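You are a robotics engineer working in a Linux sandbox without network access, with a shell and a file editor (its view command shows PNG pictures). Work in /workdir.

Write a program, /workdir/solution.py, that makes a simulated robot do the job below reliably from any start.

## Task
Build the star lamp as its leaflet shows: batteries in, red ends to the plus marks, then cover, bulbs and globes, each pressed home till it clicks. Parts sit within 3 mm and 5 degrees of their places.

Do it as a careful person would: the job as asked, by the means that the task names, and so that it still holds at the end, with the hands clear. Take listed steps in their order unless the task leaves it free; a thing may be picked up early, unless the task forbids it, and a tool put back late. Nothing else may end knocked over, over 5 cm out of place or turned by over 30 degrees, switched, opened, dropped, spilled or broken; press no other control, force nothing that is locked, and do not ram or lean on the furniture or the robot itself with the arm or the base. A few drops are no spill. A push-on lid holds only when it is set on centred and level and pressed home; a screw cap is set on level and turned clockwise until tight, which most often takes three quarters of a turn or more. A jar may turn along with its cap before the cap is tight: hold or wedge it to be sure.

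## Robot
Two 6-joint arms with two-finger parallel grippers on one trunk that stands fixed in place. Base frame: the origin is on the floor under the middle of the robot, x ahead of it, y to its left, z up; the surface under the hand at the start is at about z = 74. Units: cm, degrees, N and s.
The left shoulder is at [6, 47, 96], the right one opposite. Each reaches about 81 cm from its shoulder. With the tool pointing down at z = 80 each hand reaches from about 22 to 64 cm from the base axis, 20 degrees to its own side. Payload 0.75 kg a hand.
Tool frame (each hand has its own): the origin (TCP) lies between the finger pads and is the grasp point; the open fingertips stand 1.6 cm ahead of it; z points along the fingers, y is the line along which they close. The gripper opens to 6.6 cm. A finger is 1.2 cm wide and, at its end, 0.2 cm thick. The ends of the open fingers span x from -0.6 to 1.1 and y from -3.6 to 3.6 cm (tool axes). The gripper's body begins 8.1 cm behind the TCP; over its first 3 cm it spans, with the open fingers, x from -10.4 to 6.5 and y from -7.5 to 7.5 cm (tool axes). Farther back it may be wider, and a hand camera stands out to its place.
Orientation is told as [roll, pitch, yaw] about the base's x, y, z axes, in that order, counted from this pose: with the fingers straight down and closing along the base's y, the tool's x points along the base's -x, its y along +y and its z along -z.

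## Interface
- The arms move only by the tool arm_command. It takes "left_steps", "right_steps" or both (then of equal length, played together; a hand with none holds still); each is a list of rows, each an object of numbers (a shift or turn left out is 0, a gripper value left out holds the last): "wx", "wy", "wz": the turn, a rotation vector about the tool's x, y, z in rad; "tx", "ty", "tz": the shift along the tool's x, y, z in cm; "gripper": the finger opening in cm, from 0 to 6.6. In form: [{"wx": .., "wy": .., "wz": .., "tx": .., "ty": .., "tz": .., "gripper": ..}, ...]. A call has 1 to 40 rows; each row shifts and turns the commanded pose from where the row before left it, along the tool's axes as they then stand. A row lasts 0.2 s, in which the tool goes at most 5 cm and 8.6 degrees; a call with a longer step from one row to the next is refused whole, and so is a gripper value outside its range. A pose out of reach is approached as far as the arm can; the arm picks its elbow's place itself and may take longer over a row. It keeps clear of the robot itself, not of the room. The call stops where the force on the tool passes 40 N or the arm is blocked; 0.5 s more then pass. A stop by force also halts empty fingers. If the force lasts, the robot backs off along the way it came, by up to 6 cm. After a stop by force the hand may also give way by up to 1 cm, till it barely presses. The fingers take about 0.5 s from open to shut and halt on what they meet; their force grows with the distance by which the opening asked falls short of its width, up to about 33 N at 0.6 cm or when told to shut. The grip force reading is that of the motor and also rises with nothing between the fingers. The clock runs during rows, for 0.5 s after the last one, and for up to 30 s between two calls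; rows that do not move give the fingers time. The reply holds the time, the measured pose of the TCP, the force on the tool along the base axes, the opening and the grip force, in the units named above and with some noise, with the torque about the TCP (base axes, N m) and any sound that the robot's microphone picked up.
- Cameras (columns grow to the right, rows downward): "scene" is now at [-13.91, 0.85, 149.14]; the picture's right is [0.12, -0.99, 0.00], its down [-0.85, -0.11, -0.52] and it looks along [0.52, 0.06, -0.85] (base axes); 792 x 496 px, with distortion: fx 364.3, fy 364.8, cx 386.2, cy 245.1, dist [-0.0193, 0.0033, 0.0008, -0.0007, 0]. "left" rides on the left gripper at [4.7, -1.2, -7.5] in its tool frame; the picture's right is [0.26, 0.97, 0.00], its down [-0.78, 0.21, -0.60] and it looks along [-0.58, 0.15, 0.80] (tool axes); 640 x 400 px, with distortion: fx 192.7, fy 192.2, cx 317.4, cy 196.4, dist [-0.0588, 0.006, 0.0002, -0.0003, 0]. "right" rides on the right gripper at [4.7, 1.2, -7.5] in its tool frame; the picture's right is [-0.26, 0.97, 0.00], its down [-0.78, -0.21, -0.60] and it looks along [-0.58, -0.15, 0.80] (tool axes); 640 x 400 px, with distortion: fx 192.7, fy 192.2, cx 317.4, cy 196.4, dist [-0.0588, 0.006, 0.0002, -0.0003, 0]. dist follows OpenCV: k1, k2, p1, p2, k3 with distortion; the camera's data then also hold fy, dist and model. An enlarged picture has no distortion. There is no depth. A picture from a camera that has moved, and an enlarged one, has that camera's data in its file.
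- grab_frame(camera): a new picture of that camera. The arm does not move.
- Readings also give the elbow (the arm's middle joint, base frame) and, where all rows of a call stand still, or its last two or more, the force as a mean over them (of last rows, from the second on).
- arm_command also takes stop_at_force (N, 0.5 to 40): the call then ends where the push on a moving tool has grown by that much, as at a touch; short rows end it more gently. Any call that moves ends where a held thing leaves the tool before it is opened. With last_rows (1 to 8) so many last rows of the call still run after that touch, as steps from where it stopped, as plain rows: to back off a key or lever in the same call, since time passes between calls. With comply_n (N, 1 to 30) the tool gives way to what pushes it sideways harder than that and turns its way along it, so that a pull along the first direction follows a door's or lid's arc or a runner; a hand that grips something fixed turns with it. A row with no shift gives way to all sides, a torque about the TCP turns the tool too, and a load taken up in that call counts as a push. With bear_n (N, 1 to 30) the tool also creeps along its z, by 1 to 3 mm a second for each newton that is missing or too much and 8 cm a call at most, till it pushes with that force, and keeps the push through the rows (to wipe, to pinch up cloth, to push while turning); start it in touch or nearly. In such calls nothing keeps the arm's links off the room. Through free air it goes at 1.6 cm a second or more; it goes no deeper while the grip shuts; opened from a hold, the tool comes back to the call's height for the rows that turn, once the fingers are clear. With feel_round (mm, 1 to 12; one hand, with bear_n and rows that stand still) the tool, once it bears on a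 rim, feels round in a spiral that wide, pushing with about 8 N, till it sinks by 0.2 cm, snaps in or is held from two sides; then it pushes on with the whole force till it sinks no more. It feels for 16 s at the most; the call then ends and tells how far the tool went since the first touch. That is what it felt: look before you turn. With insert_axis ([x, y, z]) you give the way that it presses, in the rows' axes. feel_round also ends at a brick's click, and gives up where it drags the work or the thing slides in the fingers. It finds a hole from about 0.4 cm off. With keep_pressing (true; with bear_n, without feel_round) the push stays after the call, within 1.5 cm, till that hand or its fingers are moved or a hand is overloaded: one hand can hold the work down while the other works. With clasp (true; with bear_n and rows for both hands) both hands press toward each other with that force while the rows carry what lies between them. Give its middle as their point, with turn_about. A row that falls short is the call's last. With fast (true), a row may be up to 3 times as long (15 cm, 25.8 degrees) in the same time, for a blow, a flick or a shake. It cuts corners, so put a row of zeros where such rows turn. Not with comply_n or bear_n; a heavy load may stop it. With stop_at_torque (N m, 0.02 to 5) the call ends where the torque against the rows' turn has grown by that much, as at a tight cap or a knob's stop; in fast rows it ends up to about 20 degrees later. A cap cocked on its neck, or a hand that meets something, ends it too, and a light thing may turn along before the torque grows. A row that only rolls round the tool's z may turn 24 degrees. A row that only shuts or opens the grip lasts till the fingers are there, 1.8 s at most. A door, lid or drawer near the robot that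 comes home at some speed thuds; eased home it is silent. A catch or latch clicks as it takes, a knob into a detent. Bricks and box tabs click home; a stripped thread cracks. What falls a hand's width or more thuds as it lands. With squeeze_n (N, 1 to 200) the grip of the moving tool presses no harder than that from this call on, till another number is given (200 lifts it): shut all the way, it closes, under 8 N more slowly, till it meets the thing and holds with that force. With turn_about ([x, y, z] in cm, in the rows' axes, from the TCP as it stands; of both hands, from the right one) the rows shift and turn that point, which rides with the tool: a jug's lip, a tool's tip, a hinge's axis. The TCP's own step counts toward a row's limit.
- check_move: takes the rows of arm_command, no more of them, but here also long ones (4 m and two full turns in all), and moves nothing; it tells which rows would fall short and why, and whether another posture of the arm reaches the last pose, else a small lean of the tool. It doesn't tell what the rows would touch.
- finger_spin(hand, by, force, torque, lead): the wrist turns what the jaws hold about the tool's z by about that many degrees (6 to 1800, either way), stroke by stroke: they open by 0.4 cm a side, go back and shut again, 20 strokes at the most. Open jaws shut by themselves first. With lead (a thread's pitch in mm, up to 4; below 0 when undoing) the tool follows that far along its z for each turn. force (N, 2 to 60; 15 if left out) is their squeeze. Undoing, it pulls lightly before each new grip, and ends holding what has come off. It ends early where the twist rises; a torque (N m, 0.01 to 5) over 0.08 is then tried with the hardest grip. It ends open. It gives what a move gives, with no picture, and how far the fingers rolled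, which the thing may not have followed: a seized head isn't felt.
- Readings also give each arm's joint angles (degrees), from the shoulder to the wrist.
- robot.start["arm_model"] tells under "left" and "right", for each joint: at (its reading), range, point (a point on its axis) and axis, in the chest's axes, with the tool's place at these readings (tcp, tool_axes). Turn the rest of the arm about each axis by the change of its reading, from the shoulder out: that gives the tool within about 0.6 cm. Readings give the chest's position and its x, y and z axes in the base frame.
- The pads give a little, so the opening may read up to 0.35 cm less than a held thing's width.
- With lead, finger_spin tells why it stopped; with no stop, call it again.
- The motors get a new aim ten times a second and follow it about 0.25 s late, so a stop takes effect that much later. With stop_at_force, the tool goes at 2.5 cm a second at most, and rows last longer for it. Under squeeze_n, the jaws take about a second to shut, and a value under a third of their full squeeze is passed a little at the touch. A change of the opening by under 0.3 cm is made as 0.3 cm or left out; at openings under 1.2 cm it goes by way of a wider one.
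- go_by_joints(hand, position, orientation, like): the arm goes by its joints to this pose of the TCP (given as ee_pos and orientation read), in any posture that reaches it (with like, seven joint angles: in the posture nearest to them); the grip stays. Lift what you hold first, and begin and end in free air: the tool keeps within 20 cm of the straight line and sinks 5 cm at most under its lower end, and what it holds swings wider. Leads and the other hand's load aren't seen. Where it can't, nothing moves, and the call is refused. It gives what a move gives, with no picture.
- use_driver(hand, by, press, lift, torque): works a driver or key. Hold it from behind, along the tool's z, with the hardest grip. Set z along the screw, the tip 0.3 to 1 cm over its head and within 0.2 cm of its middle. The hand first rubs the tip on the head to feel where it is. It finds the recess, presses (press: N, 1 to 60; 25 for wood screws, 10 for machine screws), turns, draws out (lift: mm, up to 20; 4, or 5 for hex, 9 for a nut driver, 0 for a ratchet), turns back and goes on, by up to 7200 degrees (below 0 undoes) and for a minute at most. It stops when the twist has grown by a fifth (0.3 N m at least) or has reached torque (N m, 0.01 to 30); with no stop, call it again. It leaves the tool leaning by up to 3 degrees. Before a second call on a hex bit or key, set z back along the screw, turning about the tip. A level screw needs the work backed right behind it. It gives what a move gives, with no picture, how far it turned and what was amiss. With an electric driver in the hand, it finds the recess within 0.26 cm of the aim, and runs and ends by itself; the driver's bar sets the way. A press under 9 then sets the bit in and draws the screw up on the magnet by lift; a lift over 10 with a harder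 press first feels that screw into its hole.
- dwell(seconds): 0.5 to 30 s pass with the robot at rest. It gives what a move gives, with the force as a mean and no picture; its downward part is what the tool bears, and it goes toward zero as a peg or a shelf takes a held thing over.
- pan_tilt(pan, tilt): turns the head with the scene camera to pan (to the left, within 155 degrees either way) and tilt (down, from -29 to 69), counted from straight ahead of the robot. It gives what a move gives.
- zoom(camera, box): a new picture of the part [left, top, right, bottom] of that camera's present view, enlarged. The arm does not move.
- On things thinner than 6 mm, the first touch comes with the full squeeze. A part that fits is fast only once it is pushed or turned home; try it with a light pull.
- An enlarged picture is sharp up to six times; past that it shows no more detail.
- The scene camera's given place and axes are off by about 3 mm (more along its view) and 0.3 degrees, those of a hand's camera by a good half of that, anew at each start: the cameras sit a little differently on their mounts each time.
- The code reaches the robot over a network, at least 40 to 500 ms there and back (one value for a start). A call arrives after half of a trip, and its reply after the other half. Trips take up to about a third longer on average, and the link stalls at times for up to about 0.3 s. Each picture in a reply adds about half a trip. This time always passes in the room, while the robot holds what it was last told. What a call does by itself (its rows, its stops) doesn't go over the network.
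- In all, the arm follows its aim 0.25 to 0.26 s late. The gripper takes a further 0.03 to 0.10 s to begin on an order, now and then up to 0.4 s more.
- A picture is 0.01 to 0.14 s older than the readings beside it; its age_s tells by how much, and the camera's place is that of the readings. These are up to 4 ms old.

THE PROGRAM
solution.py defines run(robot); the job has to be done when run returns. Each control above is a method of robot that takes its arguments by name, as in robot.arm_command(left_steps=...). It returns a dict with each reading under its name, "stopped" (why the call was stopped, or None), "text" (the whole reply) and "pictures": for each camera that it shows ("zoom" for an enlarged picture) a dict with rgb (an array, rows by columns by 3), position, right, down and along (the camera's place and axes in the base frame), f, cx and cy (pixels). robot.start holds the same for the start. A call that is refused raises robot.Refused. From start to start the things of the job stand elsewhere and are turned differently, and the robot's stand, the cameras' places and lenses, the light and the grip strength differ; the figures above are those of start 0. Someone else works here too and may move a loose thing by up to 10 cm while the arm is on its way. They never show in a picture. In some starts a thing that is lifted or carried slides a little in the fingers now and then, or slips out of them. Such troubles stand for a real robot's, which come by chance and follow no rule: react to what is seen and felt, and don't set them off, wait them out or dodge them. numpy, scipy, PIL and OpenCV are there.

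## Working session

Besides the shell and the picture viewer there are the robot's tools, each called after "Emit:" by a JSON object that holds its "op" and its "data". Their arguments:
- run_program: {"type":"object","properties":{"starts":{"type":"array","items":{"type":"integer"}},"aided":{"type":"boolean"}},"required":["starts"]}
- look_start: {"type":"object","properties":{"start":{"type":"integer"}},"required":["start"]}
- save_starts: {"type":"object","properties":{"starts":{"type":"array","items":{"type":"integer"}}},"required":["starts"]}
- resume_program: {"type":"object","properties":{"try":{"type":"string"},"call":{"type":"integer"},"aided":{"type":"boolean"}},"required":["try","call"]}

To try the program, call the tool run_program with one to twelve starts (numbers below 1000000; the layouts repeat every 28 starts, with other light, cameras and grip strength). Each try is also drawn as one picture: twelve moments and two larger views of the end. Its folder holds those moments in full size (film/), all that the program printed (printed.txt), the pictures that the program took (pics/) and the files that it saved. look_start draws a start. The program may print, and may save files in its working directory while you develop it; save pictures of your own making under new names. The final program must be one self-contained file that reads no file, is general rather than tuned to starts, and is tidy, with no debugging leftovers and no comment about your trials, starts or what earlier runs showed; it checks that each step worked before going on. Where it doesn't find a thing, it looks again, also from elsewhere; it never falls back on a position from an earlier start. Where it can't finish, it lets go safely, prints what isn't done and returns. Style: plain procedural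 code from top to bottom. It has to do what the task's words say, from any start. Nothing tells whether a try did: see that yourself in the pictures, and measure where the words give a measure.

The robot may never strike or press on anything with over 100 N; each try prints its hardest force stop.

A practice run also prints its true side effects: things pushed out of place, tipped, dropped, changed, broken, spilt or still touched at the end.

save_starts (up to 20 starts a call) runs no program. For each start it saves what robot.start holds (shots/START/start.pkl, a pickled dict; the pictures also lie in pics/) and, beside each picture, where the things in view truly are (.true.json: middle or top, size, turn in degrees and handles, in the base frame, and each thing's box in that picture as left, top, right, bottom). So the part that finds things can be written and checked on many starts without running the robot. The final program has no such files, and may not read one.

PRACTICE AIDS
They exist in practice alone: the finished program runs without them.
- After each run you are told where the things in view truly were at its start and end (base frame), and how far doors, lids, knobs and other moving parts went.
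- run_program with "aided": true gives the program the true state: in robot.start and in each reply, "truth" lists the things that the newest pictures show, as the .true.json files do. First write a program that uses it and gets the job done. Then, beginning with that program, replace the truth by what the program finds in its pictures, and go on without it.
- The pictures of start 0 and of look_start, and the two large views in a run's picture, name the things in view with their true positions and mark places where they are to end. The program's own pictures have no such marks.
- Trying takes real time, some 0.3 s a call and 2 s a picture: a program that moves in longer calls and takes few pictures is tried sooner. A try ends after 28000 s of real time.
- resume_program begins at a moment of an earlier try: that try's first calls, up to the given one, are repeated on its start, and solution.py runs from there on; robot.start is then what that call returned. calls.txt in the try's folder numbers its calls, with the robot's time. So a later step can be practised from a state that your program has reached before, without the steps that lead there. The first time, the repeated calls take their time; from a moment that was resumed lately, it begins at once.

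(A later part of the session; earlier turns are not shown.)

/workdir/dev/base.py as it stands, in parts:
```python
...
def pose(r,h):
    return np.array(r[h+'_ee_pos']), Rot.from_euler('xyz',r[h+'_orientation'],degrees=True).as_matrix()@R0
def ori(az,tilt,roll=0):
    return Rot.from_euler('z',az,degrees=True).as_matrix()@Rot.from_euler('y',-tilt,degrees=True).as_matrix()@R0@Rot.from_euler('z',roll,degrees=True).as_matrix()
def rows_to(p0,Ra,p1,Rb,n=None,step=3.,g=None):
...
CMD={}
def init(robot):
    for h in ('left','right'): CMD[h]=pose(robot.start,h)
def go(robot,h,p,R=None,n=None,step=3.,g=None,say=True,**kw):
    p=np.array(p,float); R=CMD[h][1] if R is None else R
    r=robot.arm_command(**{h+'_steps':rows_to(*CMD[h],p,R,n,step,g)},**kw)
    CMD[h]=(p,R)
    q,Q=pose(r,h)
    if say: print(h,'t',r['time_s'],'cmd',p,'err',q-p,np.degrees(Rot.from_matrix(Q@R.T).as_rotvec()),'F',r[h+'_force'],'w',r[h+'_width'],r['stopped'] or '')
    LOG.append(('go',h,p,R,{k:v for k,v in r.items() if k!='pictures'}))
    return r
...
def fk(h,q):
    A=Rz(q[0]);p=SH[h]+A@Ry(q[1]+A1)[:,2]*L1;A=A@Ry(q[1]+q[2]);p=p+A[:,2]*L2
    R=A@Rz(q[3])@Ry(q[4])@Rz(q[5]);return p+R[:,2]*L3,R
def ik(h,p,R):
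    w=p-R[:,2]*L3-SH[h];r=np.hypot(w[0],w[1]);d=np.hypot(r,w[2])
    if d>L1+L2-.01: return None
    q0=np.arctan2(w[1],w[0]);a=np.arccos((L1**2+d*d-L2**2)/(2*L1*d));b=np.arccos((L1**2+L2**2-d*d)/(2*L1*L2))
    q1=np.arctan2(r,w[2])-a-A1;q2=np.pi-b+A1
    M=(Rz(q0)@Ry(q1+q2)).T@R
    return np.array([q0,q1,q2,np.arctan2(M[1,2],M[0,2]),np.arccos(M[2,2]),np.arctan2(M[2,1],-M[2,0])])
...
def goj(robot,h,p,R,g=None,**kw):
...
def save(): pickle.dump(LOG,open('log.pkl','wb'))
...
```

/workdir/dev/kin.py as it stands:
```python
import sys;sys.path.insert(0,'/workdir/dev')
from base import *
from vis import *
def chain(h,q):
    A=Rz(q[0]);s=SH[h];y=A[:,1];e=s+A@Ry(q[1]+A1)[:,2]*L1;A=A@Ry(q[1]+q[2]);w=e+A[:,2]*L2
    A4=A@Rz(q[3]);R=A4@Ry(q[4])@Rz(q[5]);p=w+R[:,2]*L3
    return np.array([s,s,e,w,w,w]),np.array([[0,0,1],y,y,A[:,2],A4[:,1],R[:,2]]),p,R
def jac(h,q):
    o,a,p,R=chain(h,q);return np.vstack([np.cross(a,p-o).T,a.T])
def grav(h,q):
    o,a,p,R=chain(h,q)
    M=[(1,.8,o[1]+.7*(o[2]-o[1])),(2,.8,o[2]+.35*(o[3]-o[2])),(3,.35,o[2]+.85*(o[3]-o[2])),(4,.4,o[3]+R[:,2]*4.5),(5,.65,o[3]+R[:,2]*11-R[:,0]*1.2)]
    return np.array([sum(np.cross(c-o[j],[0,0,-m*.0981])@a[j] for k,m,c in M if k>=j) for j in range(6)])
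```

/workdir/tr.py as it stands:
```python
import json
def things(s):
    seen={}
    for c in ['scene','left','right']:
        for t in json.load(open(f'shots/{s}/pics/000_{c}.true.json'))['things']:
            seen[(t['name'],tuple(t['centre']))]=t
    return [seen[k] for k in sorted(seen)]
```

View /workdir/pics/m.png

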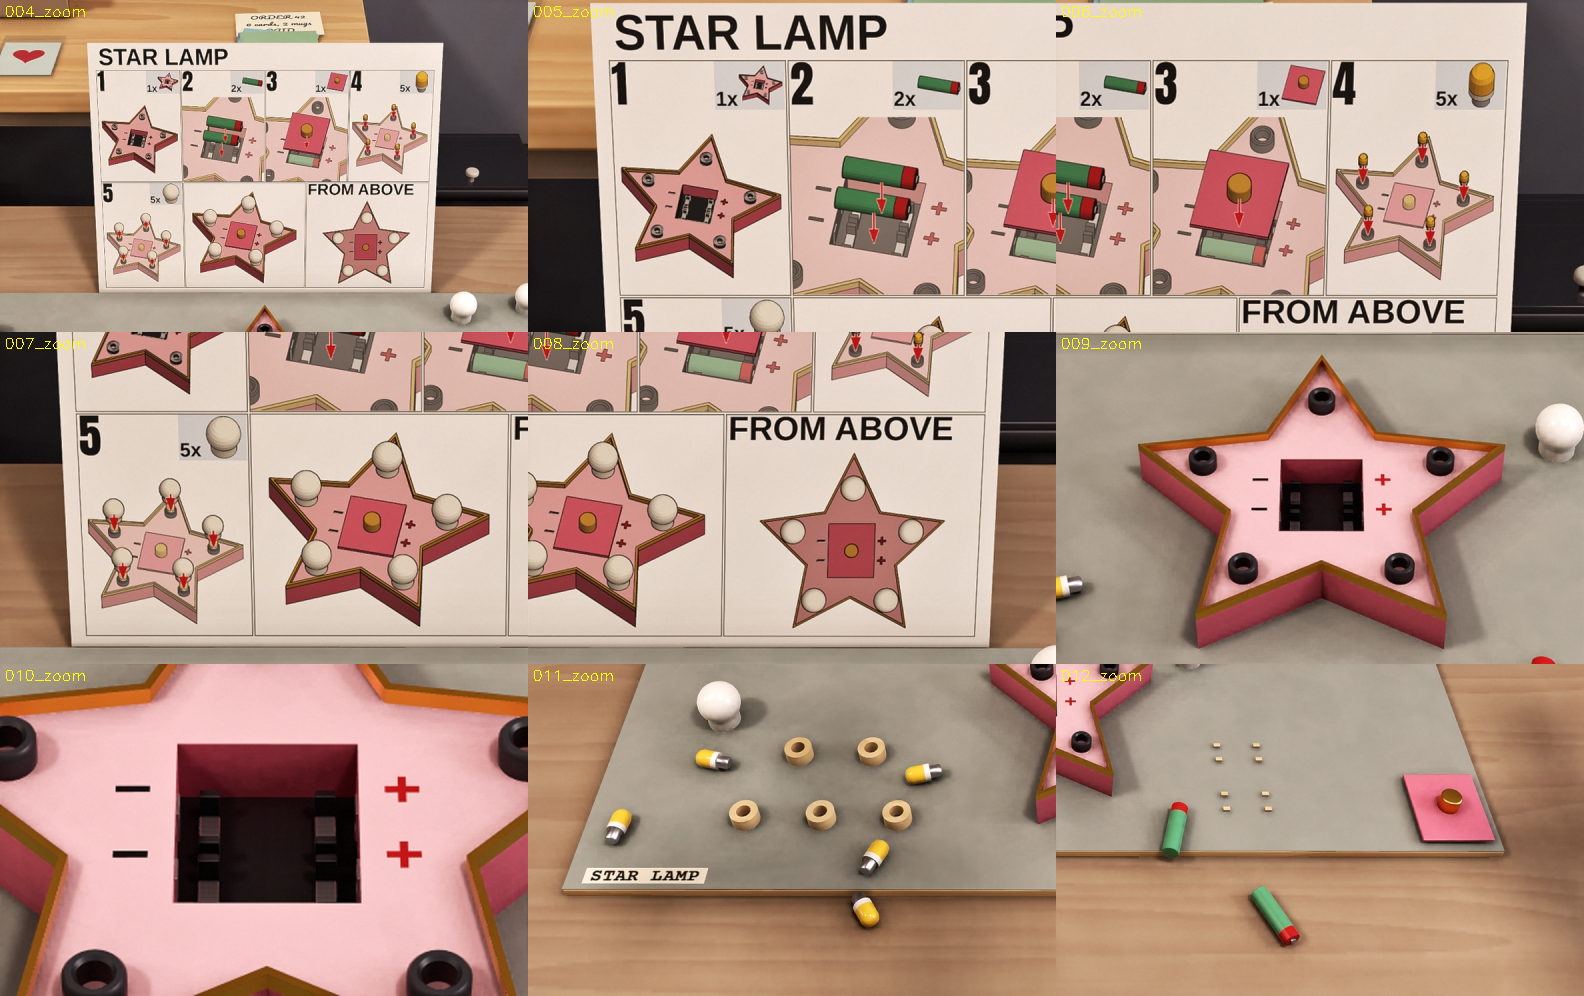

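```bash
cd /workdir; cat > /tmp/a.py <<'E'
import sys;sys.path.insert(0,'/workdir/dev')
from kin import *
import glob
S=[pickle.load(open(f'shots/{s}/start.pkl','rb')) for s in range(30)]
print({k:(v if k not in('pictures','text','arm_model') else '..') for k,v in S[0].items()})
print(S[0]['arm_model']['left'])
print(np.ptp([s['chest position'] for s in S],axis=0))
print([ (k,v) for k,v in S[0]['pictures']['left'].items() if k!='rgb'])
for f in ['runs/007_start0','runs/007_start1','runs/008_start2']:
    L=[e for e in pickle.load(open(f+'/log.pkl','rb')) if e[0]=='go']
    for h in('left','right'):
        E=[e for e in L if e[1]==h]
        if len(E)<8: continue
        c=np.array([ik(h,e[2],e[3]) for e in E]);q=np.array([ik(h,*pose(e[4],h)) for e in E]);g=np.array([grav(h,x) for x in q])
        d=np.degrees(np.diff(q,axis=0));lead=np.degrees(c-q)[1:];g=g[1:]
        print(f,h,len(E))
        for j in range(6):
            m=np.abs(d[:,j])>.25;s=np.sign(d[m,j])
            if m.sum()<6: continue
            A=np.c_[s*0+1,s,g[m,j],s*np.abs(g[m,j])];x=np.linalg.solve(A.T@A+1e-3*np.eye(4),A.T@lead[m,j])
            print('  ',j,m.sum(),np.round(x,3).tolist(),'res',np.std(lead[m,j]-A@x).round(3),'g',g[m,j].min().round(1),g[m,j].max().round(1))
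E
python3 /tmp/a.py
```

```text
{'stopped': None, 'text': '..', 'time_s': 0.0, 'left_ee_pos': [31.65, 15.92, 107.31], 'left_orientation': [0.5, 0.4, 0.0], 'left_force': [1.6, -0.2, 0.3], 'left_moment': [-0.02, 0.02, 0.0], 'left_width': 6.59, 'left_finger_force': 0.1, 'left_joint angles': [50.5, 9.1, 0.0, 75.9, 0.0, 95.6, 50.4], 'left_elbow': [12.81, 38.81, 124.7], 'right_ee_pos': [38.67, -15.86, 97.14], 'right_orientation': [-0.5, 0.5, 0.1], 'right_force': [0.1, 0.0, 0.3], 'right_moment': [0.03, -0.02, 0.04], 'right_width': 6.59, 'right_finger_force': 0.1, 'right_joint angles': [43.6, 19.9, 0.0, 79.9, 0.0, 81.0, 43.4], 'right_elbow': [17.39, -36.1, 122.2], 'chest position': [-0.01, 0.01, 96.0], 'chest axes': [[1.0, 0.0, 0.0], [0.0, 1.0, 0.0], [0.0, 0.0, 1.0]], 'head pan, tilt': [7.1, 58.4], 'pictures': '..', 'arm_model': '..'}
{'at': [50.45, 9.12, 0.0, 75.92, 0.01, 95.64, 50.4], 'range': [[-175.0, 175.0], [-104.0, 70.0], [0.0, 0.0], [2.0, 178.0], [-175.0, 175.0], [-105.0, 126.0], [-175.0, 175.0]], 'point': [[6.0, 47.0, -4.8], [6.0, 47.0, 0.0], [6.0, 47.0, 0.0], [12.77, 38.8, 28.68], [25.46, 23.44, 30.41], [31.8, 15.75, 31.27], [31.72, 15.85, 20.8]], 'axis': [[0.0, 0.0, -1.0], [0.7711, 0.6367, 0.0], [0.0, 0.0, 0.0], [0.7711, 0.6367, 0.0], [-0.6343, 0.7682, -0.0866], [0.7711, 0.6367, -0.0002], [0.0077, -0.009, 0.9999]], 'slides': [False, False, False, False, False, False, False], 'tcp': [31.65, 15.93, 11.3], 'tool_axes': [[-1.0, 0.0001, 0.0069], [0.0002, 1.0, 0.009], [-0.0069, 0.009, -0.9999]]}
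[0.04 0.04 0.03]
[('position', array([ 26.99,  14.7 , 114.82])), ('right', array([-0.26,  0.97,  0.01])), ('down', array([0.78, 0.2 , 0.59])), ('along', array([ 0.57,  0.16, -0.8 ])), ('f', 192.7), ('cx', 317.4), ('cy', 196.4), ('fy', 192.2), ('dist', array([-0.06,  0.01,  0.  , -0.  ,  0.  ])), ('model', 'radial'), ('age_s', 0.03)]
runs/007_start0 left 66
   0 31 [-0.081, 0.066, 0.0, 0.0] res 0.207 g 0.0 0.0
   1 31 [0.764, 0.838, -0.124, 0.04] res 0.236 g 3.4 12.8
   2 37 [-0.904, 1.083, 0.159, -0.13] res 0.329 g 3.9 5.2
   3 36 [0.409, -0.077, -0.186, 0.985] res 0.435 g -0.5 0.7
   4 34 [-0.161, 0.391, -0.159, -0.186] res 0.21 g -0.2 0.5
   5 36 [-0.285, 0.441, -2.52, 3.695] res 0.367 g -0.1 0.0
runs/007_start0 right 66
   0 30 [0.078, 0.075, 0.0, 0.0] res 0.186 g 0.0 0.0
   1 31 [0.597, 0.912, -0.096, 0.024] res 0.154 g 3.4 12.9
   2 37 [0.463, 1.659, -0.146, -0.282] res 0.261 g 3.6 5.2
   3 38 [-0.02, -0.072, 0.588, 0.643] res 0.334 g -0.6 0.3
   4 34 [0.049, 0.211, -0.128, 0.049] res 0.301 g -0.3 0.6
   5 38 [0.075, 0.22, 8.601, 0.348] res 0.338 g -0.1 0.0
runs/007_start1 left 66
   0 29 [-0.143, 0.13, 0.0, 0.0] res 0.242 g 0.0 0.0
   1 29 [1.676, 2.062, -0.211, -0.081] res 0.392 g 3.5 13.0
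   2 35 [-6.968, 0.812, 1.532, -0.083] res 0.781 g 4.2 5.3
   3 33 [0.304, 0.107, 0.581, 0.12] res 0.378 g -0.5 0.4
   4 35 [-0.086, 0.447, -1.675, -1.533] res 0.46 g -0.1 0.6
   5 37 [-0.314, 0.562, 1.777, -13.478] res 0.357 g -0.1 0.1
runs/007_start1 right 66
   0 29 [-0.013, 0.116, 0.0, 0.0] res 0.225 g 0.0 0.0
   1 33 [0.761, 0.927, -0.15, 0.02] res 0.181 g 3.4 12.5
   2 40 [-0.368, 1.952, 0.129, -0.331] res 0.322 g 4.0 5.2
   3 39 [-0.226, 0.089, -0.228, 0.217] res 0.234 g -0.5 0.5
   4 33 [-0.183, 0.203, -0.391, 0.036] res 0.269 g -0.2 0.5
   5 38 [0.129, 0.354, -1.933, -3.929] res 0.334 g -0.0 0.0Traceback (most recent call last):
  File "/tmp/a.py", line 10, in <module>
    L=[e for e in pickle.load(open(f+'/log.pkl','rb')) if e[0]=='go']
                              ~~~~^^^^^^^^^^^^^^^^^^^
FileNotFoundError: [Errno 2] No such file or directory: 'runs/008_start2/log.pkl'
```

```bash
cd /workdir; cat dev/base.py - > solution.py <<'E'
def run(robot):
    init(robot);h='left'
    goj(robot,h,[52,5,86],ori(-25,40,10))
    q0=ik(h,*CMD[h]);out=[]
    amp=np.radians([.08,.35,.13,.13,.13,.13])
    seq=list(range(1,9))+[8,8]+list(range(7,-9,-1))+[-8,-8]+list(range(-7,9))+[-8,8,-8,8,0,0,0]
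    for k in seq:
        q=q0+amp*k;p,R=fk(h,q)
        r=robot.arm_command(left_steps=rows_to(*CMD[h],p,R,step=4));CMD[h]=(p,R)
        out.append(np.r_[k,r['time_s'],np.degrees(q-q0),np.degrees(ik(h,*pose(r,h))-q0)])
    np.save('out.npy',out);print(r['text']);print(open('/workdir/tr.py').read()[:20]);import os;print(os.getcwd(),os.cpu_count())
E
```

```text
(no output)
```

Emit:
{"op": "run_program", "data": {"starts": [0,1,2,3]}}

```text
start 0: the program ran to its end; ended at 48 s after 52 calls; force stops 0; side effects: none; picture: runs/010_start0/film.png
truly, at the start (base frame, cm): marquee star middle [56.1, 0.0, 76.7], turned -90.0 degrees; green battery middle [33.1, -19.8, 74.7], turned -155.0 degrees; green battery middle [40.9, -12.5, 75.6], turned -15.0 degrees; battery cover middle [43.4, -36.2, 75.9], turned -90.0 degrees; amber bulb middle [49.0, 16.0, 75.6], turned 15.0 degrees; amber bulb middle [37.7, 18.8, 74.6], turned -147.0 degrees; amber bulb middle [41.5, 18.6, 75.5], turned 67.0 degrees; amber bulb middle [50.3, 31.9, 75.5], turned -14.0 degrees; amber bulb middle [44.1, 37.3, 75.5], turned -96.0 degrees; white globe middle [54.8, 32.2, 76.7], turned 39.0 degrees; white globe middle [64.9, 33.2, 76.7], turned 54.0 degrees; white globe middle [61.5, -15.8, 76.7], turned -32.0 degrees; white globe middle [68.7, -24.0, 76.7], turned -53.0 degrees; white globe middle [70.3, -32.2, 76.7], turned 75.0 degrees; star lamp board middle [56.2, 0.0, 74.9], turned -90.0 degrees
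truly, at the end (base frame, cm): marquee star middle [56.1, 0.0, 76.7], turned -90.0 degrees; green battery middle [33.1, -19.8, 74.7], turned -155.0 degrees; green battery middle [40.9, -12.5, 75.6], turned -15.0 degrees; battery cover middle [43.4, -36.2, 75.9], turned -90.0 degrees; amber bulb middle [49.0, 16.0, 75.6], turned 15.0 degrees; amber bulb middle [37.7, 18.8, 74.6], turned -147.0 degrees; amber bulb middle [41.5, 18.6, 75.5], turned 67.0 degrees; amber bulb middle [50.3, 31.9, 75.5], turned -14.0 degrees; amber bulb middle [44.1, 37.3, 75.5], turned -96.0 degrees; white globe middle [54.8, 32.2, 76.7], turned 39.0 degrees; white globe middle [64.9, 33.2, 76.7], turned 54.0 degrees; white globe middle [61.5, -15.8, 76.7], turned -32.0 degrees; white globe middle [68.7, -24.0, 76.7], turned -53.0 degrees; white globe middle [70.3, -32.2, 76.7], turned 75.0 degrees; star lamp board middle [56.2, 0.0, 74.9], turned -90.0 degrees; star lamp leaflet middle [83.3, 0.0, 87.3], turned -90.0 degrees
left t 3.0 cmd [52.  5. 86.] err [ 0.01 -0.08  0.65] [-0.03 -0.52 -0.4  -0.91  0.72  0.47] F [-0.9, 1.6, 2.2] w 6.59 
time_s: 48.4
left_ee_pos: [51.7, 5.54, 83.63]
left_orientation: [8.9, -36.8, -38.2]
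left_force: [3.7, -3.2, -4.4]
left_mean force: [4.03, -3.54, -4.57]
left_moment: [0.09, 0.14, 0.12]
left_width: 6.59
left_finger_force: 0.0
left_joint angles: [46.7, 41.5, 0.0, 78.7, -30.8, 27.9, 34.7]
left_elbow: [22.7, 29.3, 114.5]
right_ee_pos: [38.66, -15.85, 97.1]
right_orientation: [-0.3, 0.5, 0.1]
right_force: [0.2, -0.3, 0.0]
right_mean force: [0.11, 0.04, -0.05]
right_moment: [0.0, 0.0, 0.02]
right_width: 6.59
right_finger_force: 0.0
right_joint angles: [43.6, 19.8, 0.0, 80.0, 0.2, 80.7, 43.4]
right_elbow: [17.39, -36.1, 122.2]
left joints allow a turn about the tool's z of: [210.0, -140.0]
chest position: [-0.01, 0.01, 96.0]
chest axes: [[1.0, 0.0, 0.0], [0.0, 1.0, 0.0], [0.0, 0.0, 1.0]]
head pan, tilt: [7.1, 58.4]
import json
def thin
/workdir/runs/010_start0 2

start 1: the program ran to its end; ended at 48 s after 52 calls; force stops 0; side effects: none; picture: runs/010_start1/film.png
truly, at the start (base frame, cm): marquee star middle [56.1, 0.0, 76.7], turned -90.0 degrees; green battery middle [40.0, -14.0, 75.6], turned 83.0 degrees; green battery middle [22.9, -8.4, 74.7], turned 10.0 degrees; battery cover middle [49.2, -31.9, 75.9], turned -132.0 degrees; amber bulb middle [35.1, 19.5, 74.6], turned -119.0 degrees; amber bulb middle [40.0, 32.5, 75.5], turned -27.0 degrees; amber bulb middle [42.5, 20.0, 75.5], turned 122.0 degrees; amber bulb middle [49.8, 35.2, 75.5], turned -33.0 degrees; amber bulb middle [50.8, 29.5, 75.5], turned -20.0 degrees; white globe middle [56.8, 23.8, 76.7], turned 163.0 degrees; white globe middle [68.1, 24.0, 76.7], turned -37.0 degrees; white globe middle [56.1, -23.5, 76.7], turned -172.0 degrees; white globe middle [70.6, -29.0, 76.7], turned -170.0 degrees; white globe middle [64.1, -35.8, 76.7], turned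 28.0 degrees; star lamp board middle [56.2, 0.0, 74.9], turned -90.0 degrees
truly, at the end (base frame, cm): marquee star middle [56.1, 0.0, 76.7], turned -90.0 degrees; green battery middle [40.0, -14.0, 75.6], turned 83.0 degrees; green battery middle [22.9, -8.4, 74.7], turned 10.0 degrees; battery cover middle [49.2, -31.9, 75.9], turned -132.0 degrees; amber bulb middle [35.1, 19.5, 74.6], turned -119.0 degrees; amber bulb middle [40.0, 32.5, 75.5], turned -27.0 degrees; amber bulb middle [42.5, 20.0, 75.5], turned 122.0 degrees; amber bulb middle [49.8, 35.2, 75.5], turned -33.0 degrees; amber bulb middle [50.8, 29.5, 75.5], turned -20.0 degrees; white globe middle [56.8, 23.8, 76.7], turned 163.0 degrees; white globe middle [68.1, 24.0, 76.7], turned -37.0 degrees; white globe middle [56.1, -23.5, 76.7], turned -172.0 degrees; white globe middle [70.6, -29.0, 76.7], turned -170.0 degrees; white globe middle [64.1, -35.8, 76.7], turned 28.0 degrees; star lamp board middle [56.2, 0.0, 74.9], turned -90.0 degrees; star lamp leaflet middle [83.3, 0.0, 87.3], turned -90.0 degrees
left t 2.2 cmd [52.  5. 86.] err [-0.04 -0.24  1.1 ] [-0.14 -1.01 -0.15 -0.66  0.3  -0.17] F [1.9, -3.1, 4.3] w 6.59 
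time_s: 47.8
left_ee_pos: [51.9, 5.54, 83.52]
left_orientation: [8.5, -37.1, -37.9]
left_force: [1.3, -0.2, -6.2]
left_mean force: [1.61, -0.94, -5.03]
left_moment: [0.09, 0.0, 0.02]
left_width: 6.59
left_finger_force: 0.1
left_joint angles: [46.5, 41.8, 0.0, 78.5, -30.7, 27.4, 34.7]
left_elbow: [22.81, 29.31, 114.4]
right_ee_pos: [30.63, -17.83, 108.1]
right_orientation: [-0.7, 0.2, 0.1]
right_force: [0.1, 0.2, -0.1]
right_mean force: [-0.45, -0.43, -0.04]
right_moment: [0.01, 0.02, 0.01]
right_width: 6.59
right_finger_force: 0.0
right_joint angles: [50.0, 5.0, 0.0, 79.8, -0.3, 95.9, 49.8]
right_elbow: [11.49, -40.5, 125.38]
left joints allow a turn about the tool's z of: [210.0, -140.0]
chest position: [0.0, -0.0, 95.99]
chest axes: [[1.0, 0.0, 0.0], [0.0, 1.0, 0.0], [0.0, 0.0, 1.0]]
head pan, tilt: [10.5, 48.0]
import json
def thin
/workdir/runs/010_start1 2

start 2: the program ran to its end; ended at 47 s after 52 calls; force stops 0; side effects: none; picture: runs/010_start2/film.png
truly, at the start (base frame, cm): marquee star middle [56.1, -5.0, 76.7], turned -90.0 degrees; green battery middle [48.3, -43.4, 75.6], turned -107.0 degrees; green battery middle [34.7, -26.6, 74.7], turned 49.0 degrees; battery cover middle [48.1, -34.9, 75.9], turned -77.0 degrees; amber bulb middle [30.6, -16.9, 74.7], turned 17.0 degrees; amber bulb middle [49.7, 28.2, 75.5], turned -80.0 degrees; amber bulb middle [41.5, 14.4, 75.6], turned 43.0 degrees; amber bulb middle [46.0, 26.4, 75.5], turned -1.0 degrees; amber bulb middle [42.2, 26.4, 75.6], turned 67.0 degrees; white globe middle [64.5, 22.2, 76.7], turned -138.0 degrees; white globe middle [58.6, 26.2, 76.7], turned 123.0 degrees; white globe middle [64.9, -37.8, 76.7], turned 49.0 degrees; white globe middle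 [56.6, -41.3, 76.7], turned -71.0 degrees; white globe middle [67.7, -25.4, 76.7], turned -90.0 degrees; star lamp board middle [56.2, -5.0, 74.9], turned -90.0 degrees
truly, at the end (base frame, cm): marquee star middle [56.1, -5.0, 76.7], turned -90.0 degrees; green battery middle [48.3, -43.4, 75.6], turned -107.0 degrees; green battery middle [34.7, -26.6, 74.7], turned 49.0 degrees; battery cover middle [48.1, -34.9, 75.9], turned -77.0 degrees; amber bulb middle [30.6, -16.9, 74.7], turned 17.0 degrees; amber bulb middle [49.7, 28.2, 75.5], turned -80.0 degrees; amber bulb middle [41.5, 14.4, 75.6], turned 43.0 degrees; amber bulb middle [46.0, 26.4, 75.5], turned -1.0 degrees; amber bulb middle [42.2, 26.4, 75.6], turned 67.0 degrees; white globe middle [64.5, 22.2, 76.7], turned -138.0 degrees; white globe middle [58.6, 26.2, 76.7], turned 123.0 degrees; white globe middle [64.9, -37.8, 76.7], turned 49.0 degrees; white globe middle [56.6, -41.3, 76.7], turned -71.0 degrees; white globe middle [67.7, -25.4, 76.7], turned -90.0 degrees; star lamp board middle [56.2, -5.0, 74.9], turned -90.0 degrees; star lamp leaflet middle [83.3, -5.0, 87.3], turned -90.0 degrees
left t 2.6 cmd [52.  5. 86.] err [-0.09 -0.31  0.88] [-0.18 -0.72 -0.35 -1.02  0.42  0.36] F [0.0, -1.8, 2.8] w 6.59 
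time_s: 46.8
left_ee_pos: [51.92, 5.38, 83.83]
left_orientation: [8.5, -37.0, -38.0]
left_force: [3.2, -1.2, -3.9]
left_mean force: [1.89, -1.49, -5.08]
left_moment: [-0.04, -0.05, -0.06]
left_width: 6.59
left_finger_force: 0.1
left_joint angles: [46.5, 41.7, 0.0, 77.9, -29.9, 28.0, 33.9]
left_elbow: [22.81, 29.32, 114.4]
right_ee_pos: [35.96, -21.39, 99.32]
right_orientation: [-0.7, 0.2, 0.1]
right_force: [0.3, -0.2, -0.2]
right_mean force: [-0.12, 0.11, -0.11]
right_moment: [0.0, 0.02, 0.0]
right_width: 6.59
right_finger_force: 0.1
right_joint angles: [40.7, 8.2, 0.0, 92.5, -0.3, 80.0, 40.6]
right_elbow: [13.7, -40.39, 124.81]
left joints allow a turn about the tool's z of: [210.0, -140.0]
chest position: [-0.0, -0.0, 96.0]
chest axes: [[1.0, 0.0, 0.0], [0.0, 1.0, 0.0], [0.0, 0.0, 1.0]]
head pan, tilt: [-0.7, 56.9]
import json
def thin
/workdir/runs/010_start2 2

start 3: the program ran to its end; ended at 48 s after 52 calls; force stops 0; side effects: none; picture: runs/010_start3/film.png
truly, at the start (base frame, cm): marquee star middle [56.1, 0.0, 76.7], turned -90.0 degrees; green battery middle [51.1, -35.0, 75.6], turned 67.0 degrees; green battery middle [42.1, -16.2, 75.6], turned -91.0 degrees; battery cover middle [43.3, -27.2, 75.9], turned 9.0 degrees; amber bulb middle [38.1, -14.9, 74.6], turned -101.0 degrees; amber bulb middle [43.1, 19.2, 75.5], turned -70.0 degrees; amber bulb middle [48.0, 16.1, 75.5], turned -29.0 degrees; amber bulb middle [42.0, 33.2, 75.5], turned 3.0 degrees; amber bulb middle [40.5, 29.4, 75.5], turned -54.0 degrees; white globe middle [58.8, 26.8, 76.7], turned 104.0 degrees; white globe middle [59.6, 32.3, 76.7], turned 36.0 degrees; white globe middle [68.3, -15.1, 76.7], turned 90.0 degrees; white globe middle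 [71.3, -25.7, 76.7], turned 150.0 degrees; white globe middle [55.5, -28.9, 76.7], turned 1.0 degrees; star lamp board middle [56.2, 0.0, 74.9], turned -90.0 degrees
truly, at the end (base frame, cm): marquee star middle [56.1, 0.0, 76.7], turned -90.0 degrees; green battery middle [51.1, -35.0, 75.6], turned 67.0 degrees; green battery middle [42.1, -16.2, 75.6], turned -91.0 degrees; battery cover middle [43.3, -27.2, 75.9], turned 9.0 degrees; amber bulb middle [38.1, -14.9, 74.6], turned -101.0 degrees; amber bulb middle [43.1, 19.2, 75.5], turned -70.0 degrees; amber bulb middle [48.0, 16.1, 75.5], turned -29.0 degrees; amber bulb middle [42.0, 33.2, 75.5], turned 3.0 degrees; amber bulb middle [40.5, 29.4, 75.5], turned -54.0 degrees; white globe middle [58.8, 26.8, 76.7], turned 104.0 degrees; white globe middle [59.6, 32.3, 76.7], turned 36.0 degrees; white globe middle [68.3, -15.1, 76.7], turned 90.0 degrees; white globe middle [71.3, -25.7, 76.7], turned 150.0 degrees; white globe middle [55.5, -28.9, 76.7], turned 1.0 degrees; star lamp board middle [56.2, 0.0, 74.9], turned -90.0 degrees; star lamp leaflet middle [83.3, 0.0, 87.3], turned -90.0 degrees
left t 2.6 cmd [52.  5. 86.] err [-0.35 -0.08  0.39] [-0.3  -0.62  0.15 -0.79  0.76  0.03] F [-6.4, 6.3, 3.0] w 6.6 
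time_s: 48.3
left_ee_pos: [51.71, 5.43, 83.67]
left_orientation: [8.8, -36.7, -38.1]
left_force: [1.2, 0.8, -5.8]
left_mean force: [0.55, -0.01, -5.93]
left_moment: [-0.1, -0.08, 0.0]
left_width: 6.6
left_finger_force: 0.1
left_joint angles: [46.7, 41.6, 0.0, 78.3, -30.5, 28.2, 34.5]
left_elbow: [22.7, 29.21, 114.5]
right_ee_pos: [36.68, -20.17, 104.98]
right_orientation: [-0.4, 0.6, 0.0]
right_force: [-0.5, 0.1, -0.2]
right_mean force: [-0.07, 0.22, 0.3]
right_moment: [-0.04, -0.03, -0.01]
right_width: 6.6
right_finger_force: 0.0
right_joint angles: [41.1, 9.9, 0.0, 79.4, 0.1, 91.5, 41.1]
right_elbow: [14.3, -39.8, 124.49]
left joints allow a turn about the tool's z of: [210.0, -140.0]
chest position: [0.0, 0.01, 96.0]
chest axes: [[1.0, 0.0, 0.0], [0.0, 1.0, 0.0], [0.0, 0.0, 1.0]]
head pan, tilt: [-10.7, 57.3]
import json
def thin
/workdir/runs/010_start3 2
```

```bash
cd /workdir; cat > dev/plot.py <<'E'
import numpy as np,cv2
COL=[(0,0,220),(0,160,0),(220,0,0),(0,150,220),(180,0,180),(160,160,0),(0,0,0)]
def panel(series,title='',w=520,h=380,dots=True):
    im=np.full((h,w,3),255,np.uint8);X=np.concatenate([s[0] for s in series]);Y=np.concatenate([s[1] for s in series])
    x0,x1,y0,y1=X.min(),X.max()+1e-9,Y.min(),Y.max()+1e-9
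    f=lambda x,y:np.c_[45+(x-x0)/(x1-x0)*(w-55),h-22-(y-y0)/(y1-y0)*(h-42)].astype(np.int32)
    for lo,hi,ax in((x0,x1,0),(y0,y1,1)):
        st=min([s*10.**k for k in range(-4,4) for s in(1,2,5) if (hi-lo)/(s*10.**k)<=9])
        for v in np.arange(np.ceil(lo/st)*st,hi,st):
            p=f(np.array([v,v]),np.array([y0,y1])) if ax==0 else f(np.array([x0,x1]),np.array([v,v]))
            cv2.polylines(im,[p],False,(220,220,220));cv2.putText(im,'%g'%round(v,4),(int(p[0,0])-8,h-6) if ax==0 else (2,int(p[0,1])+4),0,.38,(0,0,0))
    for s,c in zip(series,COL*5):
        p=f(np.array(s[0]),np.array(s[1]));cv2.polylines(im,[p],False,c,1,cv2.LINE_AA)
        if dots:
            for u in p: cv2.circle(im,tuple(u.tolist()),2,c,-1)
    cv2.putText(im,title,(50,14),0,.5,(0,0,0));return im
def show(ims,cols=3,out='/workdir/pics/m.png'):
    ims=list(ims)
    while len(ims)%cols: ims.append(ims[0]*0)
    cv2.imwrite(out,np.vstack([np.hstack(ims[i:i+cols]) for i in range(0,len(ims),cols)]))
E
python3 -c "
import sys;sys.path.insert(0,'dev')
from plot import *
D=[np.load(f'runs/010_start{s}/out.npy') for s in range(4)]
show([panel([(d[:,2+j],d[:,8+j]) for d in D],'q%d meas vs cmd'%j) for j in range(6)])
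"
```

```text
(no output)
```

View /workdir/pics/m.png

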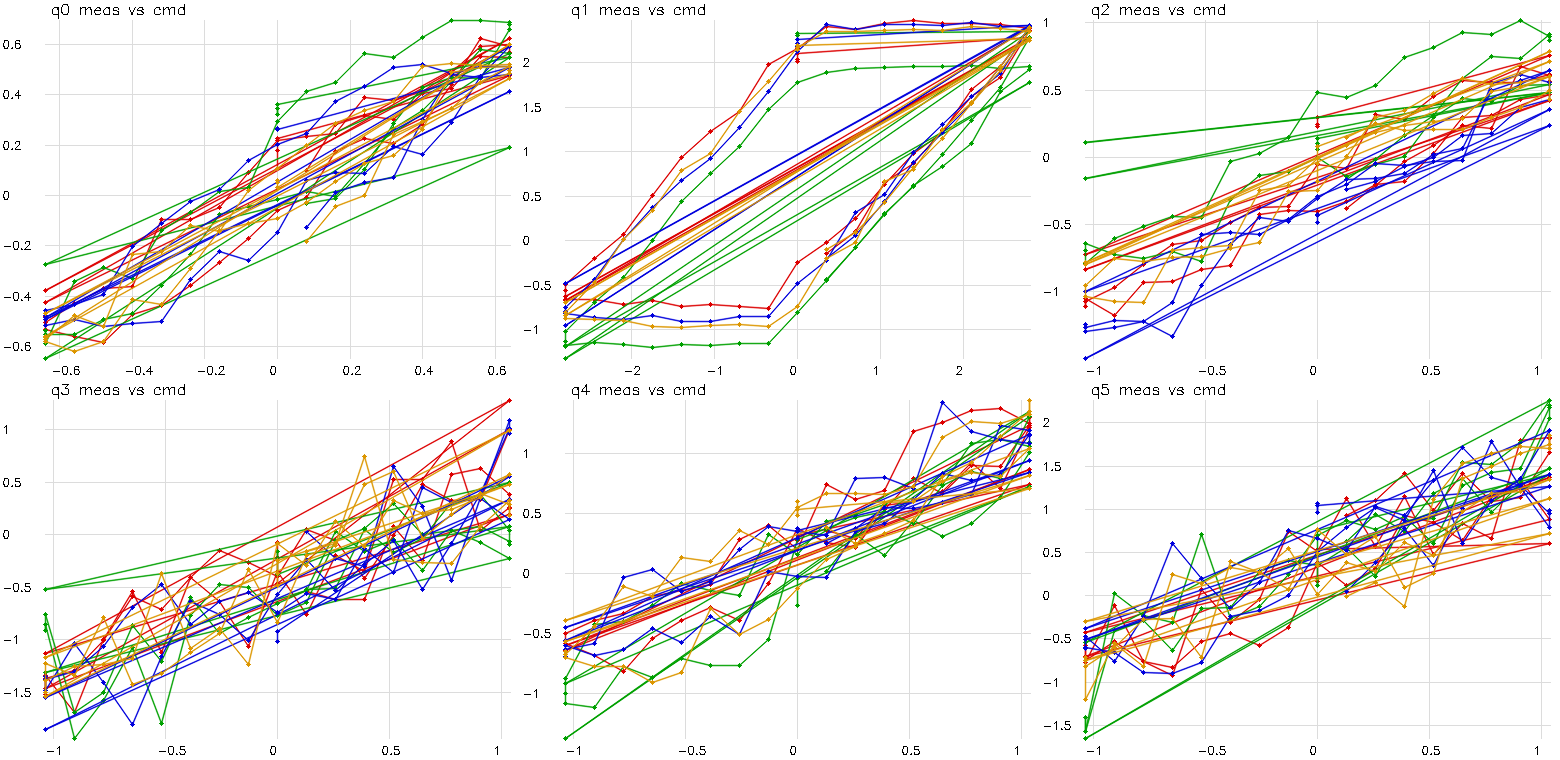

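```bash
cd /workdir; cat dev/base.py - > solution.py <<'E'
def run(robot):
    init(robot);h='left'
    goj(robot,h,[52,5,86],ori(-25,40,10))
    out=[]
    def call(k,rows,**kw):
        r=robot.arm_command(left_steps=rows,**kw);p,R=pose(r,h)
        out.append(np.r_[k,r['time_s'],p,np.degrees(Rot.from_matrix(R@CMD[h][1].T).as_rotvec())])
    for i in range(3): call(0,[{'tx':0}])
    for i in range(12): call(1,[{'ty':.0001}])
    for i in range(12): call(2,[{'ty':.01*(-1)**i}])
    for i in range(12): call(3,[{'ty':.1*(-1)**i}])
    for i in range(12): call(4,[{'ty':.1},{'ty':-.1},{'tx':0},{'tx':0}])
    for i in range(12): call(5,[{'tx':0,'gripper':3+i%2}])
    for i in range(12): call(6,[{'wz':.002*(-1)**i}])
    for i in range(12): call(7,[{'ty':.01*(-1)**i}],stop_at_force=20)
    for i in range(12): call(8,[{'ty':.05*(-1)**j} for j in range(6)])
    np.save('out.npy',out)
E
```

```text
(no output)
```

Emit:
{"op": "run_program", "data": {"starts": [0]}}

```text
start 0: the program ran to its end; ended at 107 s after 100 calls; force stops 0; side effects: none; picture: runs/011_start0/film.png
truly, at the start (base frame, cm): marquee star middle [56.1, 0.0, 76.7], turned -90.0 degrees; green battery middle [33.1, -19.8, 74.7], turned -155.0 degrees; green battery middle [40.9, -12.5, 75.6], turned -15.0 degrees; battery cover middle [43.4, -36.2, 75.9], turned -90.0 degrees; amber bulb middle [49.0, 16.0, 75.6], turned 15.0 degrees; amber bulb middle [37.7, 18.8, 74.6], turned -147.0 degrees; amber bulb middle [41.5, 18.6, 75.5], turned 67.0 degrees; amber bulb middle [50.3, 31.9, 75.5], turned -14.0 degrees; amber bulb middle [44.1, 37.3, 75.5], turned -96.0 degrees; white globe middle [54.8, 32.2, 76.7], turned 39.0 degrees; white globe middle [64.9, 33.2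, 76.7], turned 54.0 degrees; white globe middle [61.5, -15.8, 76.7], turned -32.0 degrees; white globe middle [68.7, -24.0, 76.7], turned -53.0 degrees; white globe middle [70.3, -32.2, 76.7], turned 75.0 degrees; star lamp board middle [56.2, 0.0, 74.9], turned -90.0 degrees
truly, at the end (base frame, cm): marquee star middle [56.1, 0.0, 76.7], turned -90.0 degrees; green battery middle [33.1, -19.8, 74.7], turned -155.0 degrees; green battery middle [40.9, -12.5, 75.6], turned -15.0 degrees; battery cover middle [43.4, -36.2, 75.9], turned -90.0 degrees; amber bulb middle [49.0, 16.0, 75.6], turned 15.0 degrees; amber bulb middle [37.7, 18.8, 74.6], turned -147.0 degrees; amber bulb middle [41.5, 18.6, 75.5], turned 67.0 degrees; amber bulb middle [50.3, 31.9, 75.5], turned -14.0 degrees; amber bulb middle [44.1, 37.3, 75.5], turned -96.0 degrees; white globe middle [54.8, 32.2, 76.7], turned 39.0 degrees; white globe middle [64.9, 33.2, 76.7], turned 54.0 degrees; white globe middle [61.5, -15.8, 76.7], turned -32.0 degrees; white globe middle [68.7, -24.0, 76.7], turned -53.0 degrees; white globe middle [70.3, -32.2, 76.7], turned 75.0 degrees; star lamp board middle [56.2, 0.0, 74.9], turned -90.0 degrees; star lamp leaflet middle [83.3, 0.0, 87.3], turned -90.0 degrees
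left t 3.0 cmd [52.  5. 86.] err [ 0.01 -0.08  0.65] [-0.03 -0.52 -0.4  -0.91  0.72  0.47] F [-0.9, 1.6, 2.2] w 6.59
```

```bash
cd /workdir; python3 -c "
import sys;sys.path.insert(0,'dev')
from plot import *
d=np.load('runs/011_start0/out.npy');n=np.arange(len(d))
show([panel([(n,d[:,2+j]-d[0,2+j]) for j in range(3)],'xyz',w=1500,h=330),panel([(n,d[:,5+j]-d[0,5+j]) for j in range(3)],'rot',w=1500,h=300)],1)
"
```

```text
(no output)
```

View /workdir/pics/m.png

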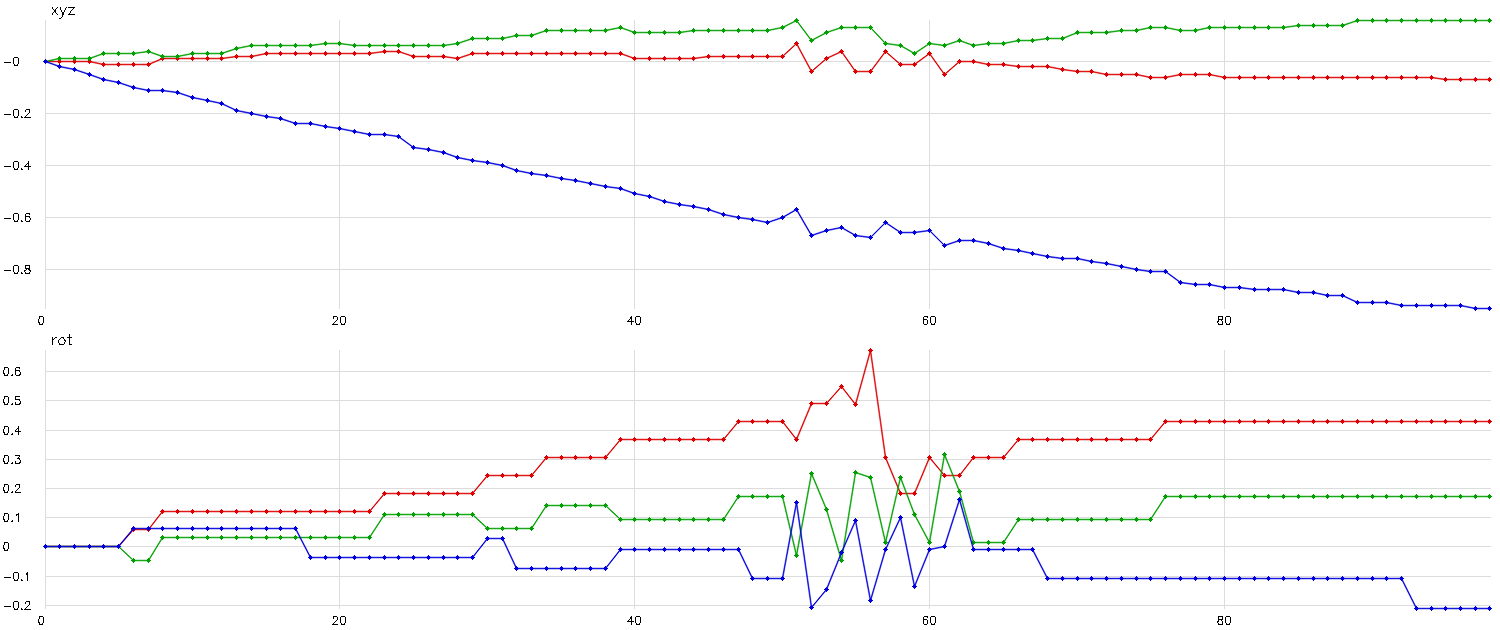

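```bash
cd /workdir; cat dev/base.py - > solution.py <<'E'
def run(robot):
    init(robot);h='left'
    goj(robot,h,[52,5,86],ori(-25,40,10))
    go(robot,h,[52,5,87.5])
    out=[]
    def call(k,rows,**kw):
        r=robot.arm_command(left_steps=rows,**kw);p,R=pose(r,h)
        out.append(np.r_[k,r['time_s'],p,np.degrees(Rot.from_matrix(R@CMD[h][1].T).as_rotvec())])
    for k,(n,s) in enumerate([(1,.1),(1,.15),(1,.25),(1,.35),(1,.6),(1,1.5),(5,.1),(3,.3),(8,.05)]):
        for i in range(10): call(k,[{'ty':s*(-1)**i}]*n)
    for i in range(10): call(9,[{'ty':.4},{'ty':-.4}])
    for i in range(10): call(10,[{'wz':.02*(-1)**i}])
    for i in range(10): call(11,[{'ty':.01*(-1)**i,'gripper':6.6}])
    np.save('out.npy',out)
E
```

```text
(no output)
```

Emit:
{"op": "run_program", "data": {"starts": [0]}}

```text
start 0: the program ran to its end; ended at 134 s after 122 calls; force stops 0; side effects: none; picture: runs/012_start0/film.png
truly, at the start (base frame, cm): marquee star middle [56.1, 0.0, 76.7], turned -90.0 degrees; green battery middle [33.1, -19.8, 74.7], turned -155.0 degrees; green battery middle [40.9, -12.5, 75.6], turned -15.0 degrees; battery cover middle [43.4, -36.2, 75.9], turned -90.0 degrees; amber bulb middle [49.0, 16.0, 75.6], turned 15.0 degrees; amber bulb middle [37.7, 18.8, 74.6], turned -147.0 degrees; amber bulb middle [41.5, 18.6, 75.5], turned 67.0 degrees; amber bulb middle [50.3, 31.9, 75.5], turned -14.0 degrees; amber bulb middle [44.1, 37.3, 75.5], turned -96.0 degrees; white globe middle [54.8, 32.2, 76.7], turned 39.0 degrees; white globe middle [64.9, 33.2, 76.7], turned 54.0 degrees; white globe middle [61.5, -15.8, 76.7], turned -32.0 degrees; white globe middle [68.7, -24.0, 76.7], turned -53.0 degrees; white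 globe middle [70.3, -32.2, 76.7], turned 75.0 degrees; star lamp board middle [56.2, 0.0, 74.9], turned -90.0 degrees
truly, at the end (base frame, cm): marquee star middle [56.1, 0.0, 76.7], turned -90.0 degrees; green battery middle [33.1, -19.8, 74.7], turned -155.0 degrees; green battery middle [40.9, -12.5, 75.6], turned -15.0 degrees; battery cover middle [43.4, -36.2, 75.9], turned -90.0 degrees; amber bulb middle [49.0, 16.0, 75.6], turned 15.0 degrees; amber bulb middle [37.7, 18.8, 74.6], turned -147.0 degrees; amber bulb middle [41.5, 18.6, 75.5], turned 67.0 degrees; amber bulb middle [50.3, 31.9, 75.5], turned -14.0 degrees; amber bulb middle [44.1, 37.3, 75.5], turned -96.0 degrees; white globe middle [54.8, 32.2, 76.7], turned 39.0 degrees; white globe middle [64.9, 33.2, 76.7], turned 54.0 degrees; white globe middle [61.5, -15.8, 76.7], turned -32.0 degrees; white globe middle [68.7, -24.0, 76.7], turned -53.0 degrees; white globe middle [70.3, -32.2, 76.7], turned 75.0 degrees; star lamp board middle [56.2, 0.0, 74.9], turned -90.0 degrees; star lamp leaflet middle [83.3, 0.0, 87.3], turned -90.0 degrees
left t 3.0 cmd [52.  5. 86.] err [ 0.01 -0.08  0.65] [-0.03 -0.52 -0.4  -0.91  0.72  0.47] F [-0.9, 1.6, 2.2] w 6.59 
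left t 3.9 cmd [52.   5.  87.5] err [-0.18  0.2  -1.21] [ 0.85  0.95 -0.07] F [-3.7, 4.5, -2.6] w 6.59
```

```bash
cd /workdir; python3 -c "
import sys;sys.path.insert(0,'dev')
from plot import *
d=np.load('runs/012_start0/out.npy');n=np.arange(len(d))
np.set_printoptions(precision=3,suppress=True)
for k in range(12):
    e=d[d[:,0]==k][2:];print(k,np.std(e[2:,2:]-e[:-2,2:],axis=0)/1.41, 'amp',(e[::2,2:5]-e[1::2,2:5]).mean(0))
"
```

```text
0 [0.007 0.006 0.015 0.021 0.026 0.026] amp [-0.01   0.008 -0.025]
1 [0.005 0.007 0.005 0.    0.    0.   ] amp [ 0.     0.005 -0.005]
2 [0.003 0.004 0.003 0.016 0.021 0.   ] amp [-0.002 -0.003 -0.008]
3 [0.019 0.028 0.005 0.016 0.021 0.041] amp [ 0.08   0.107 -0.008]
4 [0.034 0.026 0.012 0.032 0.008 0.043] amp [ 0.228  0.265 -0.025]
5 [0.034 0.035 0.07  0.073 0.053 0.03 ] amp [ 0.808  0.948 -0.145]
6 [0.023 0.011 0.01  0.032 0.033 0.05 ] amp [ 0.143  0.163 -0.027]
7 [0.025 0.032 0.041 0.083 0.06  0.031] amp [ 0.44   0.465 -0.025]
8 [0.014 0.025 0.015 0.021 0.026 0.044] amp [ 0.07   0.098 -0.017]
9 [0.017 0.015 0.005 0.03  0.023 0.018] amp [ 0.013  0.02  -0.008]
10 [0.021 0.02  0.017 0.127 0.092 0.158] amp [0.043 0.018 0.027]
11 [0.003 0.003 0.003 0.021 0.026 0.   ] amp [ 0.002 -0.003  0.01 ]
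```

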